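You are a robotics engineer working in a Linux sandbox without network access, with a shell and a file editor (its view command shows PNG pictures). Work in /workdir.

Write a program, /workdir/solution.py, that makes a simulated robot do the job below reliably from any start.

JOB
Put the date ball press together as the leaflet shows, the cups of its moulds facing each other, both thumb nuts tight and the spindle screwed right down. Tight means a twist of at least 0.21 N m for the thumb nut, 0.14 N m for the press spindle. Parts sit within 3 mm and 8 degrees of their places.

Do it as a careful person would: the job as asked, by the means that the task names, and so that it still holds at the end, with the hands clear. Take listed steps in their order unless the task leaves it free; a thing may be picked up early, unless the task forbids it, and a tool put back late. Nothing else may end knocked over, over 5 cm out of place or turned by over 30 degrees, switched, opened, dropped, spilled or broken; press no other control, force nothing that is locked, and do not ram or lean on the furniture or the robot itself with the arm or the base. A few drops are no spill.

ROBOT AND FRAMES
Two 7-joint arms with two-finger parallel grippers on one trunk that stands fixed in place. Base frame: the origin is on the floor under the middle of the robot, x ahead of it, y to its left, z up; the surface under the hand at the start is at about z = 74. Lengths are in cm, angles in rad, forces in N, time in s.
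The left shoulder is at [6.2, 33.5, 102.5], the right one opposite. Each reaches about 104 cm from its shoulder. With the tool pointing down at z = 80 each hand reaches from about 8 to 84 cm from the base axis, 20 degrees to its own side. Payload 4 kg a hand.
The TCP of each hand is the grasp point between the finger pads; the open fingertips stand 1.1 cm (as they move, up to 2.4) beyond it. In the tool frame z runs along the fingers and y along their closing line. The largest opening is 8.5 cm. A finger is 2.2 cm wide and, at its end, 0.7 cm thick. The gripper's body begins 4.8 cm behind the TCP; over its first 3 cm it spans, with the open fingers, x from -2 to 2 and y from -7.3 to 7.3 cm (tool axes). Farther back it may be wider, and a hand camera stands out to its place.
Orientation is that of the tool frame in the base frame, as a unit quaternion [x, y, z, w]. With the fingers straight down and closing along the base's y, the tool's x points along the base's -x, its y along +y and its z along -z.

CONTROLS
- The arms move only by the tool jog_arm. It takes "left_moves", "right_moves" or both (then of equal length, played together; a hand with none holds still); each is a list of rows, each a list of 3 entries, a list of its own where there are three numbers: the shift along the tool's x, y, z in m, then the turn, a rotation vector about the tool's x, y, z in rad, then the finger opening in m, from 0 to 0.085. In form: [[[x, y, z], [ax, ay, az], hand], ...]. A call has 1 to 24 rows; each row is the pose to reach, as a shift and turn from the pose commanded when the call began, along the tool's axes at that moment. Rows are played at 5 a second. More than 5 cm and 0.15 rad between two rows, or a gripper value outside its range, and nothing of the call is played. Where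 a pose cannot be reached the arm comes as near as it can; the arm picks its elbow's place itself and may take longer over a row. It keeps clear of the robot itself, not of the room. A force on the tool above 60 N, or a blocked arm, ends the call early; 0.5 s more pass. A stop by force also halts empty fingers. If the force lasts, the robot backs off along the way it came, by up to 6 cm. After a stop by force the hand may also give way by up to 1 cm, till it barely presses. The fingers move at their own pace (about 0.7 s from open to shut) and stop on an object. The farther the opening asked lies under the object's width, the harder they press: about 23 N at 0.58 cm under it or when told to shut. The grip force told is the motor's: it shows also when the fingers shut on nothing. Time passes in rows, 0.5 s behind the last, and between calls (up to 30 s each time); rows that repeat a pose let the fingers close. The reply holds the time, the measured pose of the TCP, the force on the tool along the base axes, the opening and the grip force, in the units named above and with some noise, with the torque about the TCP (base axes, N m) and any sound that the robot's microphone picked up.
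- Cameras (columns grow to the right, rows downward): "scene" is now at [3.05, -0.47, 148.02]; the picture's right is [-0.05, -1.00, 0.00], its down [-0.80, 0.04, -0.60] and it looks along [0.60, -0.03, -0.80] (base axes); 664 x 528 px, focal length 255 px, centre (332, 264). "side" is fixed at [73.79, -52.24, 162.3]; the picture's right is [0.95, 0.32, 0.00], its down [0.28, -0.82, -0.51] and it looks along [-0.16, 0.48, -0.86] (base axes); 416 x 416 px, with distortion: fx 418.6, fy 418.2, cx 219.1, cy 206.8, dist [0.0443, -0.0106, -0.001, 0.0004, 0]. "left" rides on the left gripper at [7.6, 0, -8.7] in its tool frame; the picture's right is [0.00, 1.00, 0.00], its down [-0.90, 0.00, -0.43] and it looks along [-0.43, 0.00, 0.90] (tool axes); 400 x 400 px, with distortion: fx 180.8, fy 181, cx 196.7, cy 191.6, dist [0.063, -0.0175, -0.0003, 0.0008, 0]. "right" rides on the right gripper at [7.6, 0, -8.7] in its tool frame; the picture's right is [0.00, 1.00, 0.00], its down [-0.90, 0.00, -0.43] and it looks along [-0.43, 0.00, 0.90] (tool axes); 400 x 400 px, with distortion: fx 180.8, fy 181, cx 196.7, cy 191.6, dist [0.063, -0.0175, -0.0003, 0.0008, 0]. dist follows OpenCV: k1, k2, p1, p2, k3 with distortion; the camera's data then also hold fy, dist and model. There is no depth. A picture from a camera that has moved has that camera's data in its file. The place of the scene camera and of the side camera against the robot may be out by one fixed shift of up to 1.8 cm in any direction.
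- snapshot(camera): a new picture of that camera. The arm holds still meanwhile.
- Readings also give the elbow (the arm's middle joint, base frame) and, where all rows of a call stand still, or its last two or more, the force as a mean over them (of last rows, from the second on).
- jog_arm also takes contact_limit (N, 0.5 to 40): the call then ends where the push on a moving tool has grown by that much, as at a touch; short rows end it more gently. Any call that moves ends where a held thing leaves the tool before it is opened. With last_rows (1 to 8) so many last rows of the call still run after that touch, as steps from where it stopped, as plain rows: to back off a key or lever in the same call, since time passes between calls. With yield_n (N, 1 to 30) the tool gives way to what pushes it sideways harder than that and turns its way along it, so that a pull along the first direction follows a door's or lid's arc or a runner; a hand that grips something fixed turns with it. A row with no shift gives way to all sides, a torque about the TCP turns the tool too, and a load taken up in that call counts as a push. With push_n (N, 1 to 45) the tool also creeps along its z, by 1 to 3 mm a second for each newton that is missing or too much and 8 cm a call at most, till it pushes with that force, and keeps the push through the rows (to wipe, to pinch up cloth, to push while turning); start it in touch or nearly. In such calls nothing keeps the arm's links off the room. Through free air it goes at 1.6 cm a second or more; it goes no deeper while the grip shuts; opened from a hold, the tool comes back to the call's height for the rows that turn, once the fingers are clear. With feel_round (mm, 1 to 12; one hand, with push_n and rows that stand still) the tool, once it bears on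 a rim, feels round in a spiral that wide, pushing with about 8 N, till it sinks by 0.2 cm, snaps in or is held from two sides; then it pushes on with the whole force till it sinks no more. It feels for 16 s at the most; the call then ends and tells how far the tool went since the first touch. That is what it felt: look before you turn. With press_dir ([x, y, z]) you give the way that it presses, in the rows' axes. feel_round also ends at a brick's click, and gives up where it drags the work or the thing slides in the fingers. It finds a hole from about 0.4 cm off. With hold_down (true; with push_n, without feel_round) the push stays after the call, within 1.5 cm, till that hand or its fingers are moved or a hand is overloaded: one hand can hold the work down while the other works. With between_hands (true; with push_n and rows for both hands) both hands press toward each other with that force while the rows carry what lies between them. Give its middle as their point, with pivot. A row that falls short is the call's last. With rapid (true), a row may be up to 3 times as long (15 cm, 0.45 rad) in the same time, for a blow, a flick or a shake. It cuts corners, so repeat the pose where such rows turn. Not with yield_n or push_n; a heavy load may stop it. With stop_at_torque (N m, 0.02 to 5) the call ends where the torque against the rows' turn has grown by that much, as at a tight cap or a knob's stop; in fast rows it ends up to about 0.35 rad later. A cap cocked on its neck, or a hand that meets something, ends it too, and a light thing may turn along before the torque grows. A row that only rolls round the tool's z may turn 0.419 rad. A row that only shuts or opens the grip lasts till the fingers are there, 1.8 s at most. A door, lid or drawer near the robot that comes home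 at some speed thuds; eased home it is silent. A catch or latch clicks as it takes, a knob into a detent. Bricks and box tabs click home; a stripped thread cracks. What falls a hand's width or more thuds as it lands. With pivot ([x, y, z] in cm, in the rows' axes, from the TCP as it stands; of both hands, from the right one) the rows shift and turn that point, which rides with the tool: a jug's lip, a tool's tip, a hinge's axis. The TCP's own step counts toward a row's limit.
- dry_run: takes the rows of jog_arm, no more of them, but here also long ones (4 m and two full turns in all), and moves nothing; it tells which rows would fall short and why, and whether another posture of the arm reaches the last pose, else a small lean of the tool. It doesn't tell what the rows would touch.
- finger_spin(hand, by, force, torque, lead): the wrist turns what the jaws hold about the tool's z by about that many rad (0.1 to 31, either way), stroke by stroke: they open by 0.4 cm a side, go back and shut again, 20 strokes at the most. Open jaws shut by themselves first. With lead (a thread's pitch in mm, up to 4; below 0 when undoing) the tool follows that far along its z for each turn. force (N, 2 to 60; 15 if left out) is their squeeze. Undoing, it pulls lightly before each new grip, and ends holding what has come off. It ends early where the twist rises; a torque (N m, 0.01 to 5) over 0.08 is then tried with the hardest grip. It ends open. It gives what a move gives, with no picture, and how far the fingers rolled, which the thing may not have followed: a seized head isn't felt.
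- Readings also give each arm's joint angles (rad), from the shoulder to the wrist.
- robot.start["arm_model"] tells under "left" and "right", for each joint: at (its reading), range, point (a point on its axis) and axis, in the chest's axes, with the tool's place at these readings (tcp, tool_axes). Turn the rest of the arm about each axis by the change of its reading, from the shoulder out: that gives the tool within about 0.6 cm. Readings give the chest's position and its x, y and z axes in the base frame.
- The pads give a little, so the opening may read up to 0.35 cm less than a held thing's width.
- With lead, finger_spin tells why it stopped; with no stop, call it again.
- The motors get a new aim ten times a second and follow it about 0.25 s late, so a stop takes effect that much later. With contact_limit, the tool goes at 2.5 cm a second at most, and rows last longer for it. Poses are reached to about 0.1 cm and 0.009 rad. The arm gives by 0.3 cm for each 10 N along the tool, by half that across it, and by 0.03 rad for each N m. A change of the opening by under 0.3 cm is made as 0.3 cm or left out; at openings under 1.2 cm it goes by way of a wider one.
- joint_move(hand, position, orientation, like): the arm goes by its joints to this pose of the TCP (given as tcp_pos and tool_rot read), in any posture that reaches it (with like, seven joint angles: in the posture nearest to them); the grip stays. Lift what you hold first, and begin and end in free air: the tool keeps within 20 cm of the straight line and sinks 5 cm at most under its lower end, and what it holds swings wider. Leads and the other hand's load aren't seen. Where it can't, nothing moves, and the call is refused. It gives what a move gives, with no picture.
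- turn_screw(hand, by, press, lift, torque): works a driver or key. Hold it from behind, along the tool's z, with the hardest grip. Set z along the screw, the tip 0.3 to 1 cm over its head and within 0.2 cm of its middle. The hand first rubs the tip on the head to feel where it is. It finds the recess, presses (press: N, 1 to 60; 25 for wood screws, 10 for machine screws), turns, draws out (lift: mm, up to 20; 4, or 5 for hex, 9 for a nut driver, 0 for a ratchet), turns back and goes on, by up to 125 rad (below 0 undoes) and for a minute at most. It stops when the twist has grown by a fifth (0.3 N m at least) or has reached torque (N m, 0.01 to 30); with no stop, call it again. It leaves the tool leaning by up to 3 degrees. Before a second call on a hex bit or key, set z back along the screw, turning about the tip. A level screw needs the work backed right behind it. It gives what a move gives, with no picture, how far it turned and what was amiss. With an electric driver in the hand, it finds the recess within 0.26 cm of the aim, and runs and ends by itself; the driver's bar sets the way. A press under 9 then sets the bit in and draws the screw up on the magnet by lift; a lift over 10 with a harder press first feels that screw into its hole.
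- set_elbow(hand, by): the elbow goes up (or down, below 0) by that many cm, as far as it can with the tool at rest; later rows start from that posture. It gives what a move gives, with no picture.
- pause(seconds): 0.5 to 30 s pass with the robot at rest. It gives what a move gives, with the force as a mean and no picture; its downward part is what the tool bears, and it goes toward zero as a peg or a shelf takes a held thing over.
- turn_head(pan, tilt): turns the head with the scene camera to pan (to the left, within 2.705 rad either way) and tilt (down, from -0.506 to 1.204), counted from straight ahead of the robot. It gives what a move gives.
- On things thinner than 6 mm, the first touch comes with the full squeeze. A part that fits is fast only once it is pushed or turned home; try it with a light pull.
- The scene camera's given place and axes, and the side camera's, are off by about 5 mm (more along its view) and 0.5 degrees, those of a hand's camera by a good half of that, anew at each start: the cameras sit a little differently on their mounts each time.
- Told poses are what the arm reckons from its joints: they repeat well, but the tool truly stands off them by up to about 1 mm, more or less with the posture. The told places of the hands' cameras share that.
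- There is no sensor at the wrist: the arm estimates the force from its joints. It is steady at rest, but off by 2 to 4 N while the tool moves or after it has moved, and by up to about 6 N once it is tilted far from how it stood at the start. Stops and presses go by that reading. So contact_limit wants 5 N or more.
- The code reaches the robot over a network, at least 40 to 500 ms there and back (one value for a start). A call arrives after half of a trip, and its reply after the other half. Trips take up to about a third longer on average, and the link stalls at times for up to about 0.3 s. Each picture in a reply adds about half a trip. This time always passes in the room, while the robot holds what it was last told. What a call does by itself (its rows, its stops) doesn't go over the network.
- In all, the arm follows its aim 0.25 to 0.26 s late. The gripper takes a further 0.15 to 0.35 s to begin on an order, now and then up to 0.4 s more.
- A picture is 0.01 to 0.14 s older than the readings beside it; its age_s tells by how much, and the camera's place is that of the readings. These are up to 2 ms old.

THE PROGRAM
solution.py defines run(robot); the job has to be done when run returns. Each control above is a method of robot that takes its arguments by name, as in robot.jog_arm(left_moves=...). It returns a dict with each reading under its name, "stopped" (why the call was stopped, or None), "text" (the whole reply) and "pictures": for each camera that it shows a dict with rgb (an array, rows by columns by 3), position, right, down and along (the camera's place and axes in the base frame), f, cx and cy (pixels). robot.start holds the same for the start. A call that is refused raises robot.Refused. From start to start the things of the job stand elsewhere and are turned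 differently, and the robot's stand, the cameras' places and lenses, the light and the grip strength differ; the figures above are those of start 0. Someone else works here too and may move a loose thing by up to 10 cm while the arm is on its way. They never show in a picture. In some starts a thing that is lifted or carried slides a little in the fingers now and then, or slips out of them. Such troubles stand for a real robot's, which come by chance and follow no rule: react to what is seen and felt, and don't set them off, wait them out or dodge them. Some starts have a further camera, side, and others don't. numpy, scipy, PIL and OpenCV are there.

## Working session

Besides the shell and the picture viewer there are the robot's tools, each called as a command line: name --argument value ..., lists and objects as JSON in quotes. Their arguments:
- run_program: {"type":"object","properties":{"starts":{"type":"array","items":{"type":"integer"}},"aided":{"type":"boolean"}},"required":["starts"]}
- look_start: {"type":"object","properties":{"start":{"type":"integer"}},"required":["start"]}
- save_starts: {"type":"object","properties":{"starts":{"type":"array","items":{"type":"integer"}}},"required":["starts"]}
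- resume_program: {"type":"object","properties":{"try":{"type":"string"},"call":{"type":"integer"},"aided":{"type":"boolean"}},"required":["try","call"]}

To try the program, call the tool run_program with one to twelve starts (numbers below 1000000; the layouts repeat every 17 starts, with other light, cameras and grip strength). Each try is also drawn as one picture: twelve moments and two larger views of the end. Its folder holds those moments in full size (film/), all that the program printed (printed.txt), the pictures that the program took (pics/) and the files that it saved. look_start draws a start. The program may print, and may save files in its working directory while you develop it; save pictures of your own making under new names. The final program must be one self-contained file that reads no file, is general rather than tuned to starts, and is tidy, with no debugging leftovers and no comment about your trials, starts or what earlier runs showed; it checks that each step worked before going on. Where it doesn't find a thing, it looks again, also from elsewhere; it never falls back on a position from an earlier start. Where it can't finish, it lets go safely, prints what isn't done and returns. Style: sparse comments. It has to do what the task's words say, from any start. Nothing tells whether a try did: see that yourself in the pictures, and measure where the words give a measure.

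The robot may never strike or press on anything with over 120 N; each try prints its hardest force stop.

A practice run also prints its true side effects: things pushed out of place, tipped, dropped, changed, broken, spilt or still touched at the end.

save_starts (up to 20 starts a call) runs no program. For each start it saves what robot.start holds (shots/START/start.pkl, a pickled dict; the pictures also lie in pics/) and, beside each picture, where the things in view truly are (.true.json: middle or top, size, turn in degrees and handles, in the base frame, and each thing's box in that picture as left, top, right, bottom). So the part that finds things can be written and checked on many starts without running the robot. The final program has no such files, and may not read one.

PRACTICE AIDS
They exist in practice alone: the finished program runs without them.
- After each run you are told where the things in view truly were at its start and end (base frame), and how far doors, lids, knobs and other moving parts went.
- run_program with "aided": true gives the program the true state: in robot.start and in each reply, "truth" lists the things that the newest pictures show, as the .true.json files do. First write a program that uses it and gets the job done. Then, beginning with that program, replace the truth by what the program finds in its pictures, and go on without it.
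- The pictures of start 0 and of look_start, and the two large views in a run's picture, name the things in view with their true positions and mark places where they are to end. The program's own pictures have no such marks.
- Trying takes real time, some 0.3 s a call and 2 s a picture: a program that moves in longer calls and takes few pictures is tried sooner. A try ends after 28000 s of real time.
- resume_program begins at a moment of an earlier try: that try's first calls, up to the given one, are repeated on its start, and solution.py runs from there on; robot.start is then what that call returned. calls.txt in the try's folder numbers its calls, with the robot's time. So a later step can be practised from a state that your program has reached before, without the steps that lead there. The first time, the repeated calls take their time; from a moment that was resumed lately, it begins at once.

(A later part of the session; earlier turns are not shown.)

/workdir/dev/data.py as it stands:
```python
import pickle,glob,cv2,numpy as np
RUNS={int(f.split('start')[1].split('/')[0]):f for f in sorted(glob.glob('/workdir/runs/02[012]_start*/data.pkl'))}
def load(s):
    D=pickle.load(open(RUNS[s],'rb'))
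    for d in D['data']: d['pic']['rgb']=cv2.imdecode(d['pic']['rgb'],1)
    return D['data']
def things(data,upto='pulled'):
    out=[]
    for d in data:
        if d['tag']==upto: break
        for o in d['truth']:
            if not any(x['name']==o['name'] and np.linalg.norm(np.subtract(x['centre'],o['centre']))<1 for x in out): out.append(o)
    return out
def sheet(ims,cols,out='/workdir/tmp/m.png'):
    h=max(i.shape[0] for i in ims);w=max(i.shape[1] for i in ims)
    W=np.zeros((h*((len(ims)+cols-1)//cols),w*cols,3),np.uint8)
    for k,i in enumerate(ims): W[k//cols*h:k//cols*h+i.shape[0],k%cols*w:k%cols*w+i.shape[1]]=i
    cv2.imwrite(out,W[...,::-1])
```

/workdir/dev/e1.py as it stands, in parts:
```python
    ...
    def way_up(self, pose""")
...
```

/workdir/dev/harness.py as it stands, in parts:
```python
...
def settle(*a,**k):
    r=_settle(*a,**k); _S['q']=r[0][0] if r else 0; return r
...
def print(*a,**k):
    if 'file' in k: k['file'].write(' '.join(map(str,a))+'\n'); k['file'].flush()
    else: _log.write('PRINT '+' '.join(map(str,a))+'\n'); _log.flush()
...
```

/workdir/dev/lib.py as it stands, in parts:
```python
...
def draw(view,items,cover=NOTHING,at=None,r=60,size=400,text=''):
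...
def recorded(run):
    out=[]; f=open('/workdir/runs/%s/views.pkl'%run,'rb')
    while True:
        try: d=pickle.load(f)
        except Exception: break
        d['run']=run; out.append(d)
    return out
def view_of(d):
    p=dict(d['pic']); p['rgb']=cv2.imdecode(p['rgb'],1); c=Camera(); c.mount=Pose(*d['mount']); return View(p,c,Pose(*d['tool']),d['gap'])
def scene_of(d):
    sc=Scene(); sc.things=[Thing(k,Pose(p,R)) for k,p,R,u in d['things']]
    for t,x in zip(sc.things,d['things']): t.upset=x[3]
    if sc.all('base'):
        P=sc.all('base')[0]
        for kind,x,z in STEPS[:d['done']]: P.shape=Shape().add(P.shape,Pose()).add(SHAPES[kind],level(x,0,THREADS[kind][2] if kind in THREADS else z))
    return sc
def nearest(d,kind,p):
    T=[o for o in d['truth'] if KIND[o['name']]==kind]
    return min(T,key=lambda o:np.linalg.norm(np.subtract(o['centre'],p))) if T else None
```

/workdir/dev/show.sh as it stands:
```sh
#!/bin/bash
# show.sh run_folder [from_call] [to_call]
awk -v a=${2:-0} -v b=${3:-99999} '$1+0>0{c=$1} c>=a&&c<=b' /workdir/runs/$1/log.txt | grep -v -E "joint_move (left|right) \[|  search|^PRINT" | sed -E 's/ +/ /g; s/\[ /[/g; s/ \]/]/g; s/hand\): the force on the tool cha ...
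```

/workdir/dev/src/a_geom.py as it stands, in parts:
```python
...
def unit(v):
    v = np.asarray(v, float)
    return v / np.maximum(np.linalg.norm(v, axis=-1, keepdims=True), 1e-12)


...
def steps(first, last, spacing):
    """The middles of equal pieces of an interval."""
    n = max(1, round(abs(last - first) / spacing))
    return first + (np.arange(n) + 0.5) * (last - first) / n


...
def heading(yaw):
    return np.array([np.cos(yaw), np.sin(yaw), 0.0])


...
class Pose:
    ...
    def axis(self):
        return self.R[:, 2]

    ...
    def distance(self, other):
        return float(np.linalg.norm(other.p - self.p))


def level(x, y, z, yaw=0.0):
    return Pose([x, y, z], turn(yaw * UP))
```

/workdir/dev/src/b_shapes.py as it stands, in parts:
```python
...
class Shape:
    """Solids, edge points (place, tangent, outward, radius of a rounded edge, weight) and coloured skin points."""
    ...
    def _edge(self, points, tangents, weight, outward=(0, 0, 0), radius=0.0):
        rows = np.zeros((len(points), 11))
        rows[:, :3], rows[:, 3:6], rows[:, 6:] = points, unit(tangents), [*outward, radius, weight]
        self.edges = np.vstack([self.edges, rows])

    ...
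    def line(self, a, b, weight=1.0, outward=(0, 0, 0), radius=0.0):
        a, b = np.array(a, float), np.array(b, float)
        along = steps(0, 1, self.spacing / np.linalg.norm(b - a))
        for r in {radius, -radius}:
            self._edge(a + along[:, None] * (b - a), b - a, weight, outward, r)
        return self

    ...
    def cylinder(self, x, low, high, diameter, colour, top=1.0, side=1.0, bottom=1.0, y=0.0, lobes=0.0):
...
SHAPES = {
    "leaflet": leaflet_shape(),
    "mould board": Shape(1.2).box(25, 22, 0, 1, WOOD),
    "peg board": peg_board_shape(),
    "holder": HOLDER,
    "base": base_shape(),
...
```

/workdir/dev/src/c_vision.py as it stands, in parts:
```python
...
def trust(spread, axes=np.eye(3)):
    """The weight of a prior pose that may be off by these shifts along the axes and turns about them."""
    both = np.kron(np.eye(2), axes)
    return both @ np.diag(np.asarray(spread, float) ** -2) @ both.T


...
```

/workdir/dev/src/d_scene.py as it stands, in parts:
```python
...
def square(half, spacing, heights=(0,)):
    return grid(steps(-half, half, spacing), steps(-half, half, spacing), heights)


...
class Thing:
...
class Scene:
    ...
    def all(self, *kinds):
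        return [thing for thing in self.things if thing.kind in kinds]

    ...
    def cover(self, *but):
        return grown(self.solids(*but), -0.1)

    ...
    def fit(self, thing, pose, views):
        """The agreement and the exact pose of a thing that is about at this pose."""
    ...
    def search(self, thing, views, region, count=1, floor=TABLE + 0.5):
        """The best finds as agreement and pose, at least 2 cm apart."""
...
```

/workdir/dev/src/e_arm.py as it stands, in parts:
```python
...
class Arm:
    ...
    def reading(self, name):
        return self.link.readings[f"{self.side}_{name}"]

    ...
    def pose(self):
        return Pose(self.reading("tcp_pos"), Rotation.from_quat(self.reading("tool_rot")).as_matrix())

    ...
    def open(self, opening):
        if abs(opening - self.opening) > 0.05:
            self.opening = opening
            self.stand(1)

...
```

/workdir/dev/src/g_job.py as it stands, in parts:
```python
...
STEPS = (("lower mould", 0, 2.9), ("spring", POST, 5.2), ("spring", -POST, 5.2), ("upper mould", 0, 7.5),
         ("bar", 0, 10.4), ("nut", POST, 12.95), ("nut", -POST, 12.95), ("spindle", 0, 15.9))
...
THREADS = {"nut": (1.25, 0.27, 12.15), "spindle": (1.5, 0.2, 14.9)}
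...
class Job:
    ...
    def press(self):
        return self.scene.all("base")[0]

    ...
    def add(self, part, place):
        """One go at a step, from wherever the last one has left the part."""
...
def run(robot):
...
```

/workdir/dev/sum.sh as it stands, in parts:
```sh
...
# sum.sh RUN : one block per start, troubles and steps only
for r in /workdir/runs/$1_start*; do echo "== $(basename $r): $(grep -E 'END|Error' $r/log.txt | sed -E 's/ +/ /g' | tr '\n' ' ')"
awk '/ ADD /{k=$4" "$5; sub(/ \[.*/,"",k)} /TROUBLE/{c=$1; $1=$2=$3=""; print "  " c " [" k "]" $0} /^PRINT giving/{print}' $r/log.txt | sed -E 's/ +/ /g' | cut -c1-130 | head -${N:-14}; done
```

```bash
cd /workdir; for s in 34 35 36 37 38 39 40 41 44 47 48 50; do echo -n "$s: "; grep -E "hold q.* bar " runs/024_start$s/log.txt | head -4 | sed -E 's/ +/ /g; s/\[ /[/g; s/ \]/]/g; s/.*hold (q[0-9.]+) .* err (\[[^]]*\]) (t[0-9\/]+).*/\1\2\3/' | tr '\n' ' '; echo; done; for k in "lower mould" "upper mould"; do for s in 34 35 36 37 38 39 40 41 44 47 48 50; do grep -E "hold q.* $k " runs/024_start$s/log.txt | sed -n 4p | sed -E 's/ +/ /g; s/\[ /[/g; s/ \]/]/g; s/.*hold (q[0-9.]+) .* err (\[[^]]*\]) (t[0-9\/]+).*/\1\2\3/' | tr '\n' ' '; done; echo; done
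cd dev; cat > t16.py <<'E'
from lib import *
ims=[]
for run,calls in(('024_start40',(176,177,178,179,180,271,272,273,274,232,233,234,235)),):
    for d in recorded(run):
        if d['call'] in calls and not d['load']:
            v=view_of(d); o=nearest(d,'spring',v.tool.p); ims.append(draw(v,[],at=o['centre'],r=50,size=250,text='%s %d'%(run[-2:],d['call'])))
for run in('024_start40','024_start41','024_start34'):
    B=[d for d in recorded(run) if d['load'] and d['load'][0]=='bar']
    for d in B[0],B[3]:
        v=view_of(d); ims.append(draw(v,[(SHAPES['bar'],v.tool@Pose(*d['load'][1:]))],size=250,text='%s %d'%(run[-2:],d['call'])))
sheet(ims,6)
E
python3 t16.py
```

```text
34: q0.68[-0.05 -0.05 0.15]t3/0 q0.78[0.01 -0.02 0.16]t0/2 q0.67[0.05 -0.07 0.14]t0/3 q0.61[0.02 -0.02 0.2]t0/3 
35: q0.70[0.08 0.18 0.12]t6/7 q0.43[0.41 0.16 -0.23]t2/1 q0.43[0.27 0.11 -0.11]t2/1 q0.60[-0.04 0.07 0.18]t0/1 
36: q0.78[0.15 -0.01 0.09]t1/0 q0.70[0.06 0.09 -0.06]t0/1 q0.67[0.09 0.11 0.02]t0/1 q0.68[0.06 0.1 0.03]t0/1 
37: q0.72[0.07 0.02 0.18]t4/7 q0.62[-0.03 -0.01 0.22]t1/3 q0.62[0.03 -0.03 0.14]t1/3 q0.66[0.06 -0.03 0.19]t0/3 
38: q0.70[-0.1 -0.13 0.09]t1/0 q0.77[-0.06 0.04 0.26]t0/1 q0.65[-0.16 0.04 0.31]t3/1 q0.60[-0.18 0.01 0.33]t3/1 
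39: q0.79[0.05 -0.09 0.07]t1/0 q0.72[0.03 -0.08 0.22]t0/1 q0.64[0.05 -0.12 -0.06]t1/1 q0.71[0.02 -0.16 0.15]t1/1 
40: q0.41[0.47 -0.51 -0.76]t4/7 q0.39[0.76 -0.02 -1.02]t1/9 q0.39[0.82 0.01 -0.85]t2/9 q0.41[1. 0.03 -0.92]t7/9 
41: q0.70[-0.07 0.03 0.15]t8/6 q0.54[-0.09 -0.02 0.4]t9/2 q0.59[-0.13 -0.01 0.24]t3/2 q0.34[0.15 0.1 0.16]t9/3 
44: q0.58[0.28 0.39 -0.19]t27/26 q0.69[0. 0.05 0.09]t1/0 q0.63[0.08 0.11 0.21]t2/1 q0.69[0.02 0.06 0.07]t1/1 
47: q0.78[-0.03 0.02 0.12]t4/0 q0.81[0.11 0.1 0.22]t1/4 q0.76[0.09 0.12 0.21]t0/4 q0.80[0.02 0.11 0.18]t0/4 
48: q0.69[0.02 0.05 0.12]t1/0 q0.62[0.01 0.11 0.25]t3/1 q0.61[-0.02 0.08 0.3]t3/1 q0.72[0.02 0.13 0.18]t1/1 
50: q0.60[-0.04 -0.19 0.18]t4/0 q0.73[-0.07 -0.01 0.08]t4/5 q0.64[-0.15 -0.12 0.18]t4/5 q0.77[-0.16 -0.1 0.19]t2/3 
q0.91[0.06 -0.02 0.08]t0/1 q0.94[0.1 0.14 -0.04]t0/0 q0.96[0.13 -0.01 0.05]t0/1 q0.95[0.09 0.05 0.05]t0/0 q0.95[-0.05 0. 0.07]t0/1 q0.95[-0.04 -0.08 -0.02]t0/0 q0.91[0.06 0.1 -0.]t0/1 q0.94[-0.01 0.03 0.05]t0/0 q0.93[0.14 0.08 -0.03]t0/0 q0.91[0.08 0.04 0.04]t0/0 q0.90[-0.1 0.05 0.05]t0/1 q0.93[-0.05 -0.09 0.04]t5/5 
q0.93[-0.01 -0. 0.08]t0/0 q0.90[0.18 0.12 -0.02]t0/0 q0.90[0.08 -0.02 -0.05]t0/1 q0.95[-0.01 0.02 -0.06]t0/0 q0.89[-0.06 0.05 0.03]t0/0 q0.90[0. -0.1 -0.08]t0/0 q0.92[0.04 0.12 0.05]t0/0 q0.91[0.03 0.04 0.04]t1/1 q0.84[0.08 0.14 -0.08]t0/0 q0.95[0.04 0.05 -0.03]t0/0 q0.95[-0.15 0.04 0.01]t0/0 q0.92[-0.04 -0.06 -0.05]t1/1 
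```

View /workdir/tmp/m.png

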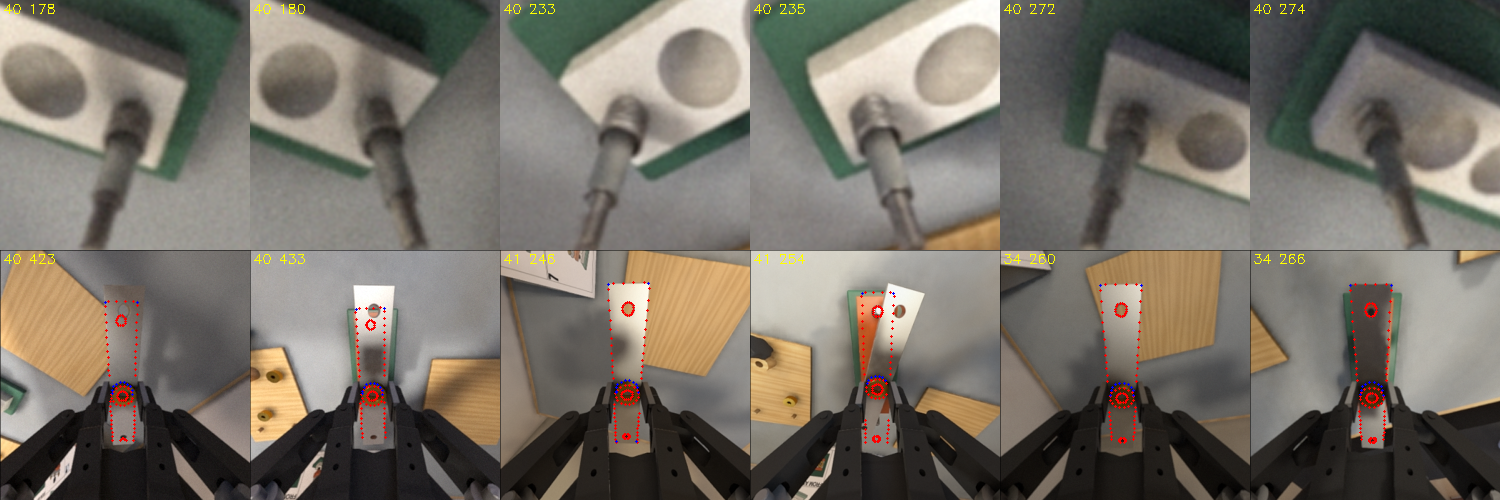

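```bash
cd /workdir; export W=150; dev/show.sh 024_start41 230 256 | head -16; dev/show.sh 024_start41 277 330 | grep -v " hold q" | head -12; echo ====; dev/show.sh 024_start44 205 218 | head -12;  dev/show.sh 024_start44 265 372 | grep -v -E " hold q|press q| mount" | head -44; grep -n -B3 -A3 "fell short" runs/024_start36/log.txt | head -3; sed -n 392,397p runs/024_start36/calls.txt | cut -c1-250
```

```text
 232 446.4 press q0.64 base [47.27 2.74 80.17] err [-0.03 -0.06 0.07] t0/0 dyaw 0.2
 232 446.4 height -0.01 q0.77 upper mould [47.33 2.65 81.66] err [-0.07 -0.05 0.06] t0/0 dyaw -0.0
 232 446.4 ADD bar [0. 0. 10.4] cpu 50 real 449
 236 453.2 examine left bar [70.87 36.16 76.23] err [-0.03 0.06 0.13] t9/0 dyaw -0.1
 236 453.2 grasp left cost 0.90 direct w 3.0 open 4.6 lean 9 yaw 102 room [0.43 3.]
 239 459.3 again q0.89 bar [70.83 36.12 76.23] err [-0.07 0.02 0.13] t8/0 dyaw -0.1
 243 468.1 took gap 3.08 force 23.4 [-0. 0. 2.3] pitch 0.4
 245 473.3 mount
 246 473.3 hold q0.70 [0.12 0.11 2.39] pitch 0.4 bar [70.73 36.03 94.25] err [-0.07 0.03 0.15] t8/6 dyaw 0.4
 246 473.3 way_in yaw 19 lean 0 short 0.0
 248 477.2 hold q0.54 [0.19 0.09 3.02] pitch 8.3 bar [44.11 11.28 89.2] err [-0.09 -0.02 0.4] t9/2 dyaw -0.1
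 252 482.9 hold q0.59 [0.27 0.1 3.13] pitch 3.1 bar [50.07 -5.81 88.94] err [-0.13 -0.01 0.24] t3/2 dyaw 0.2
 254 485.0 hold q0.34 [0.02 0.1 3.33] pitch 8.9 bar [47.35 2.7 87.26] err [0.15 0.1 0.16] t9/3 dyaw 13.2
 277 520.2 examine None bar [47.36 2.79 84.49] err [-0.04 0.09 0.49] t0/0 dyaw 23.0
 296 582.9 examine None bar [59.74 -8.11 75.1] err [12.34 -10.81 -8.9] t0/0 dyaw 9.7
 305 600.7 examine None bar [61.17 16.82 75.09] err [13.77 14.12 -8.91] t0/0 dyaw 6.8
 313 614.1 examine None bar [27.16 15.16 74.96] err [-20.24 12.46 -9.04] t9/0 dyaw -89.2
====
 205 446.0 hold q0.66 [0.01 0. 2.43] pitch 0.2 spring [40.94 3.99 89.09] err [0.34 -0.01 -0.51] t0/0
 209 451.4 hold q0.65 [0.01 0. 2.43] pitch 0.2 spring [40.1 -3.94 89.24] err [0.3 -0.04 -0.56] t0/0
 211 453.6 hold q0.59 [0.01 0. 2.43] pitch 0.2 spring [40.55 0.13 87.74] err [0.35 -0.07 -0.56] t0/0
 212 455.6 push_home base [48.09 2.02 80.14] err [0.19 0.02 0.04] t0/0 dyaw -0.1 off [0.03 -0.04 8.29]
 214 463.3 jog_arm right [40.62 0.11 85.42] F [3.5, -2.2, -0.6] gap 1.8 [] touch
 215 475.1 jog_arm right feel [40.57 0.09 81.5] F [1.4, -0.7, -1.5] gap 1.8 ['the right tool went since the first touch: [-0.04, -0.03, 0.0]'] ht hand
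 215 475.1 pushed False [0.03 -0.06 -0.92]
 217 483.9 TROUBLE the spring did not go on (q0.87)
 217 483.9 ADD spring [-7.8 0. 5.2] cpu 51 real 528
 267 581.6 push_home base [48.01 2.13 80.14] err [0.11 0.13 0.04] t0/0 dyaw -0.4 off [-0.01 0.02 6.72]
 269 591.1 jog_arm left [48.01 2.11 83.07] F [-1.0, -2.1, 2.2] gap 5.0 [] touch
 269 591.1 pushed True [-0. 0.03 -0.03]
 276 600.6 height 0.01 q0.72 upper mould [47.87 2.16 81.65] err [-0.03 0.06 0.05] t1/0 dyaw -0.6
 276 600.6 ADD bar [0. 0. 10.4] cpu 54 real 659
 280 607.1 examine left bar [74.31 20.11 75.65] err [0.11 0.11 0.15] t20/20 dyaw -0.2
 280 607.1 grasp left cost 9.51 RELAY w 2.4 open 4.0 lean 1 yaw 350 room [1.92 3.]
 280 607.1 grasp right cost 11.22 RELAY w 2.4 open 4.0 lean 30 yaw 13 room [1.59 3.]
 281 610.9 TROUBLE no posture of the left arm gets there (q0.87)
 281 610.9 ADD bar [0. 0. 10.4] cpu 56 real 666
 286 616.9 examine left bar [74.33 20.09 75.65] err [0.13 0.09 0.15] t20/20 dyaw -0.2
 286 616.9 grasp left cost 9.54 RELAY w 2.4 open 4.0 lean 5 yaw 350 room [1.91 3.]
 286 616.9 grasp right cost 11.22 RELAY w 2.4 open 4.0 lean 30 yaw 13 room [1.59 3.]
 293 632.0 again q0.83 bar [74.35 20.06 75.67] err [0.15 0.06 0.17] t19/20 dyaw -0.3
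 298 642.9 took gap 2.59 force 25.3 [1.06 -0. 3.23] pitch 25.1
 300 648.3 set_down
 302 652.4 TROUBLE joint_move was refused: it found no way there; nothing moved (q0.83)
 302 652.4 ADD bar [0. 0. 10.4] cpu 58 real 699
 307 662.8 examine right base [48. 2.05 80.12] err [0.1 0.05 0.02] t0/0 dyaw -0.2
 309 667.6 way_in yaw 283 lean 27 short 0.0
 310 669.7 TROUBLE joint_move was refused: it found no way there; nothing moved (q0.58)
 310 669.7 set_down
 312 677.5 jog_arm left [43.92 52.12 78.09] F [1.1, -1.5, 2.1] gap 2.59 [] touch
 314 680.7 ADD bar [0. 0. 10.4] cpu 59 real 730
 319 687.2 examine left bar [44.13 52.63 75.16] err [0.03 0.13 0.06] t0/0 dyaw -0.4
 319 687.2 grasp left cost 0.00 direct w 3.0 open 4.6 lean 0 yaw 331 room [0.56 3.]
 324 709.1 again q0.88 bar [44.19 52.57 75.17] err [0.09 0.07 0.07] t0/0 dyaw -0.4
 330 721.4 took gap 3.01 force 25.1 [-0.03 0. 2.06] pitch 0.2
 333 726.8 way_in yaw 14 lean 0 short 0.0
 342 751.9 push_home base [47.96 2.15 80.15] err [0.06 0.15 0.05] t0/0 dyaw -0.3 off [-0.01 -0.03 3.33]
 343 756.6 jog_arm left [47.85 2.02 86.55] F [-0.6, 0.1, -0.4] gap 3.01 [] touch
 343 756.6 pushed True [0.07 -0.01 -0.13]
 350 766.5 height 0.2 q0.66 bar [47.92 2.05 85.11] err [0.02 0.05 0.21] t1/0 dyaw -1.2
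 350 766.5 ADD nut [7.8 0. 12.95] cpu 62 real 819
 355 777.0 examine right nut [61.47 -33.8 74.88] err [0.17 0. -0.02] t19/16
 355 777.0 grasp right cost 1.29 direct w 2.8 open 4.4 lean 7 yaw 94 room [0.38 3.]
 361 801.6 again q0.67 nut [61.43 -33.74 74.88] err [0.13 0.06 -0.02] t19/16
 365 811.1 took gap 2.65 force 24.6 [-0.5 0. 1.8] pitch 20.1
 368 816.5 way_in yaw 94 lean 20 short 0.0
 370 820.6 TROUBLE no posture of the right arm gets there (q0.79)
 370 820.6 ADD nut [7.8 0. 12.95] cpu 66 real 862
168- 393 1205.5 TROUBLE the spindle did not go on (q0.49)
169-PRINT trying again: the spindle did not go on
170- 393 1205.5 ADD spindle [ 0.   0.  15.9] cpu 61 real 1364
392 1201.7 s jog_arm
393 1205.5 s jog_arm
394 1206.7 s jog_arm
395 1208.0 s jog_arm
396 1209.0 s jog_arm
397 1210.2 s jog_arm
```

```bash
cd /workdir/dev; cat > t17.py <<'E'
from lib import *
class Fake:
    class Refused(Exception): pass
def job_at(run,call):
    st=pickle.load(open('../runs/%s/state_%d.pkl'%(run,call),'rb')); r=Fake(); r.start=st['readings']; j=Job(r)
    def mk(t):
        o=Thing(t[0],Pose(t[1],t[2])); o.upset=t[3]; return o
    j.scene.things=[mk(t) for t in st['things']]; j.done=st['done']; j.active=j.arms[st['active']]
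    for a,d in zip(j.arms,st['arms']):
        a.camera.mount=Pose(*d['mount']); a.opening=d['opening']; a.held_gap=d['held_gap']; a.load=d['load'] and mk(d['load']); a.hold=d['hold'] and Pose(*d['hold'])
    for kind,x,z in STEPS[:j.done]: j.press.shape=Shape().add(j.press.shape,Pose()).add(SHAPES[kind],level(x,0,THREADS[kind][2] if kind in THREADS else z))
    return j
if __name__=='__main__':
    for c in 393,395,396,399:
        j=job_at('024_start36',c); a=j.arms[1]; print(c,a.pose.p,a.pose.axis,a.joints,a.reading('elbow'),[p.p for p in a.way_up(a.pose)], j.arms[0].pose.p)
    print(a.chain.low,a.chain.high)
    for run,c in(('024_start37',406),('024_start44',302),('024_start44',310),('024_start44',281),('024_start44',370),('024_start40',204)):
        j=job_at(run,c); a=j.active; print(run,c,a.side,a.pose.p,a.pose.axis,a.joints)
E
python3 t17.py; cd ..; for s in 34 35 36 37 38 39 40 41 44 47 48 50; do echo -n "$s: "; grep -E "again q.* spring " runs/024_start$s/log.txt | sed -E 's/ +/ /g; s/\[ /[/g; s/ \]/]/g; s/.*again (q[0-9.]+) .* err (\[[^]]*\]) (t[0-9\/]+).*/\1\2\3/' | tr '\n' ' '; echo; done; grep -c "joint_move" runs/024_*/log.txt | tr '\n' ' ' | sed 's/runs.024_start//g; s/.log.txt//g'
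```

```text
393 [49.47 -0.11 94.5 ] [-0.7   0.22 -0.68] [ 0.25  1.26 -0.74  0.45  0.02  2.06  2.13] [44.8, -23.7, 115.9] [array([49.47, -0.11, 96.7 ]), array([ 47.88,  -1.32, 100.36])] [ 36.04  41.99 102.02]
395 [ 47.84  -1.54 100.39] [-0.69  0.23 -0.68] [ 0.2   1.12 -0.72  0.57 -0.07  2.05  2.09] [43.11, -26.08, 121.1] [array([ 47.84,  -1.54, 100.39]), array([ 47.84,  -1.54, 100.39])] [ 36.05  41.98 102.02]
396 [ 47.83  -1.55 101.06] [-0.69  0.24 -0.69] [ 0.2   1.1  -0.72  0.58 -0.07  2.04  2.08] [42.81, -26.3, 121.71] [array([ 47.83,  -1.55, 101.06]), array([ 47.83,  -1.55, 101.06])] [ 36.04  41.99 102.03]
399 [ 48.01  -1.68 102.8 ] [-0.67  0.26 -0.69] [ 0.18  1.1  -0.78  0.56 -0.04  2.06  2.04] [42.71, -26.99, 122.1] [array([ 48.01,  -1.68, 102.8 ]), array([ 48.01,  -1.68, 102.8 ])] [ 36.04  41.99 102.02]
[-3.05 -2.2  -3.05  0.03 -3.05 -2.04 -3.05] [3.05 2.2  3.05 2.53 3.05 2.04 3.05]
024_start37 406 right [ 49.34 -20.1  100.52] [ 0.1  -0.57 -0.82] [ 0.48  0.56 -0.27  1.44  0.65  1.55  0.01]
024_start44 302 left [ 61.17  22.78 101.35] [ 0.11 -0.01 -0.99] [-0.31  0.77 -1.09  1.19  0.72  1.44  2.66]
34: q0.36[-0.04 -0.05 0.]t0/0 q0.43[0.09 -0.17 0.]t0/0 
35: q0.46[0.06 -0.11 0.]t0/0 q0.44[0.03 -0.02 -0.03]t90/90 
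36: q0.44[0.11 -0.08 0.]t0/0 q0.57[0.08 -0.08 0.]t0/0 
37: q0.62[0.12 -0.19 0.]t0/0 q0.50[0.05 0.05 -0.03]t90/90 
38: q0.70[-0.05 -0.1 0.]t0/0 q0.66[0.1 -0.11 0.]t0/0 
39: q0.58[-0.05 0.06 -0.03]t90/90 q0.58[-0.15 0.32 0.]t0/0 
40: q0.15[0.17 -0.09 -0.1]t0/0 q0.71[0.42 0.03 0.]t0/0 q0.16[0.21 0.07 -0.03]t90/90 q0.80[0.48 0.02 0.]t0/180 q0.69[0.12 0.07 0.]t0/180 
41: q0.30[0.25 0.08 0.]t0/0 q0.64[0.09 0.06 0.]t0/0 
44: q0.68[0.42 0.02 -0.03]t90/90 q0.34[0.3 -0.1 0.]t0/0 
47: q0.47[0.13 0.1 0.]t0/0 q1.00[0.02 -0.02 0.]t0/0 
48: q0.58[0.31 0.06 -0.03]t90/90 q0.48[0.2 0.16 0.]t0/0 
50: q0.74[-0.05 -0.18 -0.03]t90/90 q0.63[0.31 -0.12 0.]t0/0 q0.57[0.09 -0.06 0.]t0/0 
34:3 35:4 36:3 37:6 38:8 39:6 40:9 41:6 44:14 47:3 48:7 50:6 Traceback (most recent call last):
  File "/workdir/dev/t17.py", line 18, in <module>
    j=job_at(run,c); a=j.active; print(run,c,a.side,a.pose.p,a.pose.axis,a.joints)
  File "/workdir/dev/t17.py", line 5, in job_at
    st=pickle.load(open('../runs/%s/state_%d.pkl'%(run,call),'rb')); r=Fake(); r.start=st['readings']; j=Job(r)
                   ~~~~^^^^^^^^^^^^^^^^^^^^^^^^^^^^^^^^^^^^^^^^^^^
FileNotFoundError: [Errno 2] No such file or directory: '../runs/024_start44/state_310.pkl'
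```

```bash
cd /workdir/dev; cat > sets.py <<'E'
from lib import *
import re,os
def collect(prefixes,tag,kind,n):
    out=[]
    for run in sorted(r for r in os.listdir('/workdir/runs') if r[:3] in prefixes):
        calls=[int(l.split()[0]) for l in open('/workdir/runs/%s/log.txt'%run) if re.search(r'\s%s\s.* %s \['%(tag,kind),l)]
        R=recorded(run)
        for c in calls: out.append([d for d in R if d['call']<=c][-n:])
    return out
def held_spring(D=1.6,w=.11,h=1.09,colour=GREY):
    s=Shape(0.3).cylinder(0,-h+.1,h-.1,1.45,colour,top=0,side=0,bottom=0)
    s.line([0,0,-h],[0,0,h],0.5,radius=D/2+w)
    t=steps(0,2*np.pi,.25)
    for z in(-h,h):
        P=np.c_[D/2*np.cos(t),D/2*np.sin(t),np.full(len(t),z)]
        for r in(-w,w): s._edge(P,np.roll(P,-1,0)-np.roll(P,1,0),1.0,radius=r)
    return s
E
cat > t18.py <<'E'
from sets import *
S=collect(('023','024'),'again','spring',1); O=held_spring(); C=SHAPES['spring']; E=[]; ims=[]
for (d,) in S:
    v=view_of(d); sc=scene_of(d); t=min(sc.all('spring'),key=lambda t:t.pose.distance(v.tool)); o=nearest(d,'spring',t.pose.p); cover=sc.cover(t)
    st=trust([0.5, 0.5, 0.03, 0.02, 0.02, 0.05])
    q1,P1=settle(C,[t.pose],square(.6,.1),[v],cover,st)[0]
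    q2,P2=settle(O,[t.pose],square(.6,.1),[v],cover,st)[0]
    ax=np.array([unit(v.tool.R[:,0]*[1,1,0]),unit(v.tool.R[:,1]*[1,1,0])])
    e=[ax@(P.p-o['centre']) for P in(t.pose,P1,P2)]; E.append(np.r_[tuple(e)])
    print(d['run'][-2:],d['call'],o['tilt'],'exam',e[0],'coil %.2f'%q1,e[1],'outl %.2f'%q2,e[2])
    ims.append(draw(v,[(O,P2)],at=o['centre'],r=25,size=150))
E=np.array(E); print(E.mean(0),E.std(0)); sheet(ims,10)
E
python3 t18.py
```

```text
34 149 0 exam [-0.04 -0.02] coil 0.37 [-0.11 -0.06] outl 0.61 [-0.05 -0.08]
34 186 0 exam [-0.08 -0.13] coil 0.43 [-0.16 -0.12] outl 0.54 [-0.05 -0.05]
37 137 0 exam [-0.05  0.1 ] coil 0.63 [-0.11  0.1 ] outl 0.51 [0.01 0.08]
37 157 90 exam [-0.03  0.01] coil 0.64 [-0.1   0.01] outl 0.63 [-0.15  0.01]
37 200 90 exam [-0.15 -0.05] coil 0.55 [0.07 0.05] outl 0.61 [0.18 0.04]
50 136 90 exam [-0.05 -0.1 ] coil 0.84 [ 0.01 -0.04] outl 0.67 [-0.15 -0.02]
50 181 180 exam [ 0.07 -0.03] coil 0.60 [ 0.08 -0.01] outl 0.60 [ 0.05 -0.02]
50 194 180 exam [ 0.22 -0.09] coil 0.55 [ 0.02 -0.16] outl 0.63 [ 0.21 -0.15]
34 147 0 exam [-0.04 -0.03] coil 0.36 [-0.02 -0.06] outl 0.61 [-0.1  -0.08]
34 179 0 exam [-0.12 -0.11] coil 0.43 [-0.16 -0.1 ] outl 0.55 [-0.05 -0.06]
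35 135 0 exam [-0.01 -0.05] coil 0.46 [-0.09 -0.09] outl 0.56 [-0.26 -0.06]
35 169 90 exam [-0.05  0.  ] coil 0.44 [-0.03 -0.02] outl 0.58 [-0.    0.08]
36 140 0 exam [ 0.05 -0.01] coil 0.44 [-0.13 -0.05] outl 0.58 [-0.05 -0.08]
36 173 0 exam [0. 0.] coil 0.57 [-0.08  0.08] outl 0.57 [-0.07  0.04]
37 141 0 exam [-0.05  0.1 ] coil 0.62 [-0.19  0.12] outl 0.57 [-0.    0.11]
37 180 90 exam [-0.15  0.05] coil 0.50 [-0.05  0.05] outl 0.58 [0.16 0.08]
38 139 0 exam [ 0.05 -0.1 ] coil 0.70 [ 0.05 -0.1 ] outl 0.68 [-0.03 -0.06]
38 172 0 exam [-0.01 -0.05] coil 0.66 [-0.13 -0.08] outl 0.66 [-0.03 -0.07]
39 139 90 exam [-0.15  0.  ] coil 0.58 [0.05 0.06] outl 0.55 [0.13 0.07]
39 178 0 exam [-0.13  0.29] coil 0.58 [-0.27  0.23] outl 0.61 [-0.04  0.23]
40 153 0 exam [-0.19  0.04] coil 0.15 [-0.19 -0.04] outl 0.51 [-0.26  0.04]
40 195 0 exam [-0.12  0.15] coil 0.71 [-0.39  0.14] outl 0.56 [-0.2   0.19]
40 243 90 exam [-0.14 -0.08] coil 0.16 [-0.22  0.02] outl 0.50 [-0.23  0.04]
40 288 180 exam [-0.15  0.18] coil 0.80 [-0.45  0.14] outl 0.65 [-0.1   0.11]
40 344 180 exam [-0.06  0.11] coil 0.69 [-0.12  0.07] outl 0.69 [-0.06  0.13]
41 137 0 exam [-0.02  0.11] coil 0.30 [-0.22  0.14] outl 0.64 [-0.02  0.15]
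41 169 0 exam [0.1  0.05] coil 0.64 [0.06 0.09] outl 0.54 [0.07 0.09]
44 157 90 exam [-0.2  -0.02] coil 0.68 [-0.42 -0.02] outl 0.66 [-0.18  0.  ]
44 194 0 exam [-0.1   0.03] coil 0.34 [-0.32 -0.02] outl 0.51 [-0.16 -0.03]
47 139 0 exam [-0.02  0.04] coil 0.47 [0.02 0.16] outl 0.56 [-0.13  0.21]
47 174 0 exam [ 0.  -0.1] coil 1.00 [0.02 0.02] outl 0.82 [0.04 0.02]
48 148 90 exam [-0.25  0.1 ] coil 0.58 [-0.31  0.06] outl 0.59 [-0.18  0.16]
48 184 0 exam [-0.05  0.22] coil 0.48 [-0.15  0.21] outl 0.74 [-0.06  0.22]
50 137 90 exam [ 0.   -0.05] coil 0.74 [-0.18 -0.05] outl 0.73 [-0.19 -0.01]
50 176 0 exam [ 0.05 -0.01] coil 0.63 [-0.33 -0.04] outl 0.67 [-0.01  0.01]
50 192 0 exam [ 0.14 -0.07] coil 0.57 [-0.1  -0.03] outl 0.69 [ 0.03 -0.05]
[-0.05  0.01 -0.13  0.02 -0.05  0.04] [0.1  0.1  0.14 0.09 0.12 0.1 ]
```

View /workdir/tmp/m.png

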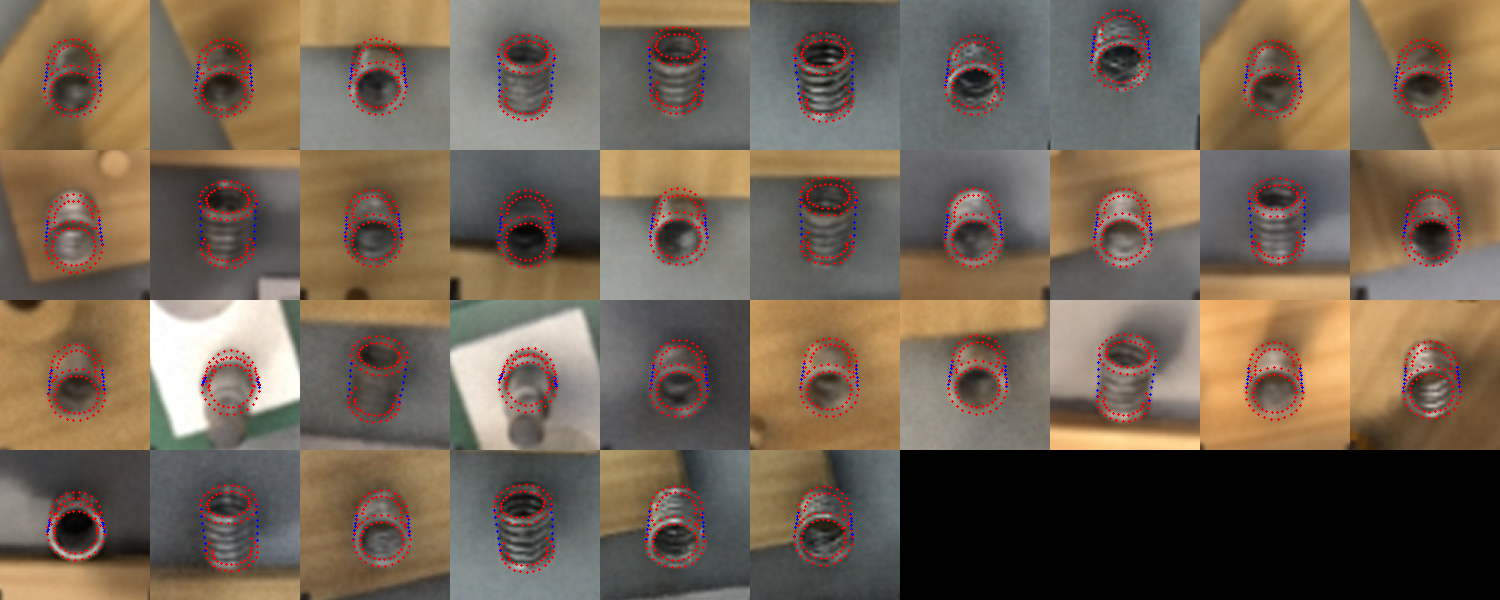

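```bash
cd /workdir/dev; cat > t19.py <<'E'
from sets import *
S=collect(('023','024'),'examine','spring',2); O=held_spring(); O2=held_spring(colour=SPECK); C=SHAPES['spring']; rng=np.random.default_rng(0)
def true_pose(o):
    return o
N={'coil':[],'outl':[],'speck':[]}
for ds in S:
    d=ds[-1]; V=[view_of(x) for x in ds]; sc=scene_of(d); t=min(sc.all('spring'),key=lambda t:t.pose.distance(V[0].tool)); o=nearest(d,'spring',t.pose.p)
    if np.linalg.norm(t.pose.p-o['centre'])>6: continue
    out='%s %d t%d y%d'%(d['run'][-2:],d['call'],o['tilt'],o['yaw']%180)
    for name,shape in(('coil',C),('outl',O),('speck',O2)):
        t.shape=shape; q,P=sc.fit(t,Pose(np.add(o['centre'],[.5,-.4,0])),V)
        out+=' | %.2f t%.0f a%.0f e%.2f'%(q,np.degrees(P.tilt),np.degrees(np.arctan2(P.axis[1],P.axis[0]))%180 if P.tilt>.1 else 0,np.linalg.norm(P.p-o['centre']))
        neg=[]
        for a in(0,2.1,4.2):
            qq,PP=sc.fit(t,Pose(np.add(o['centre'],5.5*heading(a))),V); neg.append(qq)
        N[name]+=neg; out+=' n%.2f'%max(neg)
    print(out)
for k,v in N.items(): print(k,np.percentile(v,[50,90,97,100]))
E
time python3 t19.py
```

```text
34 144 t0 y175 | 0.34 t0 a0 e0.05 n0.01 | 0.59 t0 a0 e0.12 n0.16 | 0.58 t0 a0 e0.12 n0.01
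34 183 t0 y151 | 0.45 t0 a0 e0.15 n0.00 | 0.65 t0 a0 e0.15 n0.25 | 0.65 t0 a0 e0.15 n0.00
37 134 t0 y73 | 0.62 t0 a0 e0.10 n0.01 | 0.60 t0 a0 e0.15 n0.20 | 0.60 t0 a0 e0.15 n0.00
37 154 t90 y17 | 0.80 t90 a108 e0.03 n0.00 | 0.64 t90 a106 e0.18 n0.11 | 0.64 t90 a106 e0.18 n0.00
37 197 t90 y90 | 0.92 t90 a0 e0.16 n0.32 | 0.59 t90 a2 e0.97 n0.46 | 0.63 t90 a1 e0.19 n0.27
50 133 t90 y3 | 0.78 t90 a90 e0.11 n0.05 | 0.59 t90 a96 e0.11 n0.07 | 0.59 t90 a96 e0.11 n0.03
50 178 t180 y83 | 0.74 t0 a0 e0.11 n0.00 | 0.62 t0 a0 e0.13 n0.03 | 0.62 t0 a0 e0.13 n0.00
50 191 t180 y81 | 0.76 t0 a0 e1.52 n0.00 | 0.65 t0 a0 e1.61 n0.02 | 0.65 t0 a0 e1.61 n0.00
34 142 t0 y175 | 0.37 t0 a0 e0.05 n0.01 | 0.63 t0 a0 e0.14 n0.16 | 0.64 t0 a0 e0.14 n0.00
34 176 t0 y151 | 0.41 t0 a0 e0.16 n0.00 | 0.60 t0 a0 e0.14 n0.24 | 0.60 t0 a0 e0.14 n0.01
35 132 t90 y88 | 0.55 t90 a0 e0.03 n0.15 | 0.41 t90 a167 e0.20 n0.24 | 0.41 t90 a167 e0.20 n0.16
35 166 t90 y88 | 0.75 t90 a0 e0.16 n0.10 | 0.32 t90 a91 e0.21 n0.33 | 0.32 t65 a171 e0.33 n0.04
36 137 t0 y42 | 0.44 t0 a0 e0.05 n0.02 | 0.65 t0 a0 e0.11 n0.16 | 0.65 t0 a0 e0.11 n0.00
36 170 t0 y139 | 0.66 t0 a0 e0.00 n0.01 | 0.59 t0 a0 e0.13 n0.23 | 0.59 t0 a0 e0.13 n0.00
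37 138 t0 y73 | 0.68 t0 a0 e0.10 n0.01 | 0.61 t0 a0 e0.16 n0.20 | 0.61 t0 a0 e0.16 n0.00
37 177 t90 y90 | 0.94 t90 a0 e0.15 n0.23 | 0.58 t90 a5 e0.96 n0.50 | 0.54 t90 a3 e0.45 n0.24
38 136 t0 y0 | 0.67 t0 a0 e0.10 n0.02 | 0.65 t0 a0 e0.12 n0.09 | 0.65 t0 a0 e0.12 n0.03
38 169 t0 y70 | 0.53 t0 a0 e0.00 n0.12 | 0.62 t0 a0 e0.13 n0.37 | 0.56 t0 a0 e0.12 n0.08
39 136 t90 y90 | 0.79 t90 a0 e0.15 n0.08 | 0.55 t90 a5 e0.93 n0.11 | 0.55 t90 a5 e0.93 n0.03
39 172 t0 y155 | 0.51 t0 a0 e0.27 n0.07 | 0.67 t0 a0 e0.22 n0.25 | 0.67 t0 a0 e0.22 n0.02
40 138 t0 y157 | 0.28 t0 a0 e0.20 n0.01 | 0.58 t0 a0 e0.26 n0.07 | 0.47 t0 a0 e0.26 n0.00
40 150 t0 y153 | 0.21 t0 a0 e0.11 n0.00 | 0.60 t0 a0 e0.22 n0.04 | 0.52 t0 a0 e0.22 n0.00
40 189 t0 y157 | 0.67 t0 a0 e0.18 n0.01 | 0.56 t0 a0 e0.19 n0.51 | 0.56 t0 a0 e0.19 n0.00
40 240 t90 y97 | 0.23 t90 a12 e0.16 n0.00 | 0.33 t90 a93 e0.31 n0.39 | 0.13 t90 a84 e0.16 n0.00
40 283 t180 y70 | 0.59 t0 a0 e0.27 n0.16 | 0.57 t0 a0 e0.15 n0.63 | 0.57 t0 a0 e0.15 n0.16
40 341 t180 y131 | 0.62 t0 a0 e0.14 n0.01 | 0.61 t0 a0 e0.15 n0.15 | 0.61 t0 a0 e0.15 n0.00
41 134 t0 y38 | 0.29 t0 a0 e0.11 n0.01 | 0.63 t0 a0 e0.18 n0.23 | 0.57 t0 a0 e0.18 n0.00
41 166 t0 y12 | 0.49 t0 a0 e0.11 n0.00 | 0.55 t0 a0 e0.18 n0.10 | 0.55 t0 a0 e0.18 n0.00
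44 152 t90 y91 | 0.84 t90 a6 e0.20 n0.09 | 0.48 t90 a1 e1.24 n0.09 | 0.47 t90 a1 e1.24 n0.03
44 191 t0 y84 | 0.40 t0 a0 e0.10 n0.00 | 0.58 t0 a0 e0.15 n0.22 | 0.59 t0 a0 e0.15 n0.00
47 136 t0 y82 | 0.56 t0 a0 e0.05 n0.00 | 0.68 t0 a0 e0.16 n0.03 | 0.68 t0 a0 e0.16 n0.00
47 171 t0 y169 | 0.70 t0 a0 e0.10 n0.04 | 0.58 t0 a0 e0.18 n0.24 | 0.58 t0 a0 e0.18 n0.02
48 143 t90 y91 | 0.78 t90 a0 e0.27 n0.00 | 0.53 t90 a7 e1.50 n0.04 | 0.36 t90 a177 e1.16 n0.00
48 181 t0 y23 | 0.50 t0 a0 e0.22 n0.01 | 0.70 t0 a0 e0.25 n0.21 | 0.70 t0 a0 e0.25 n0.00
50 134 t90 y3 | 0.78 t90 a90 e0.06 n0.04 | 0.67 t90 a90 e0.28 n0.06 | 0.64 t90 a90 e0.28 n0.02
50 173 t0 y115 | 0.68 t0 a0 e0.05 n0.24 | 0.60 t0 a0 e0.12 n0.52 | 0.60 t0 a0 e0.12 n0.13
50 189 t0 y129 | 0.71 t0 a0 e0.11 n0.13 | 0.63 t0 a0 e0.14 n0.49 | 0.63 t0 a0 e0.14 n0.13
coil [0.   0.08 0.16 0.32]
outl [0.07 0.25 0.51 0.63]
speck [0.   0.03 0.16 0.27]
real	4m15.049s
user	4m13.102s
sys	0m0.187s
```

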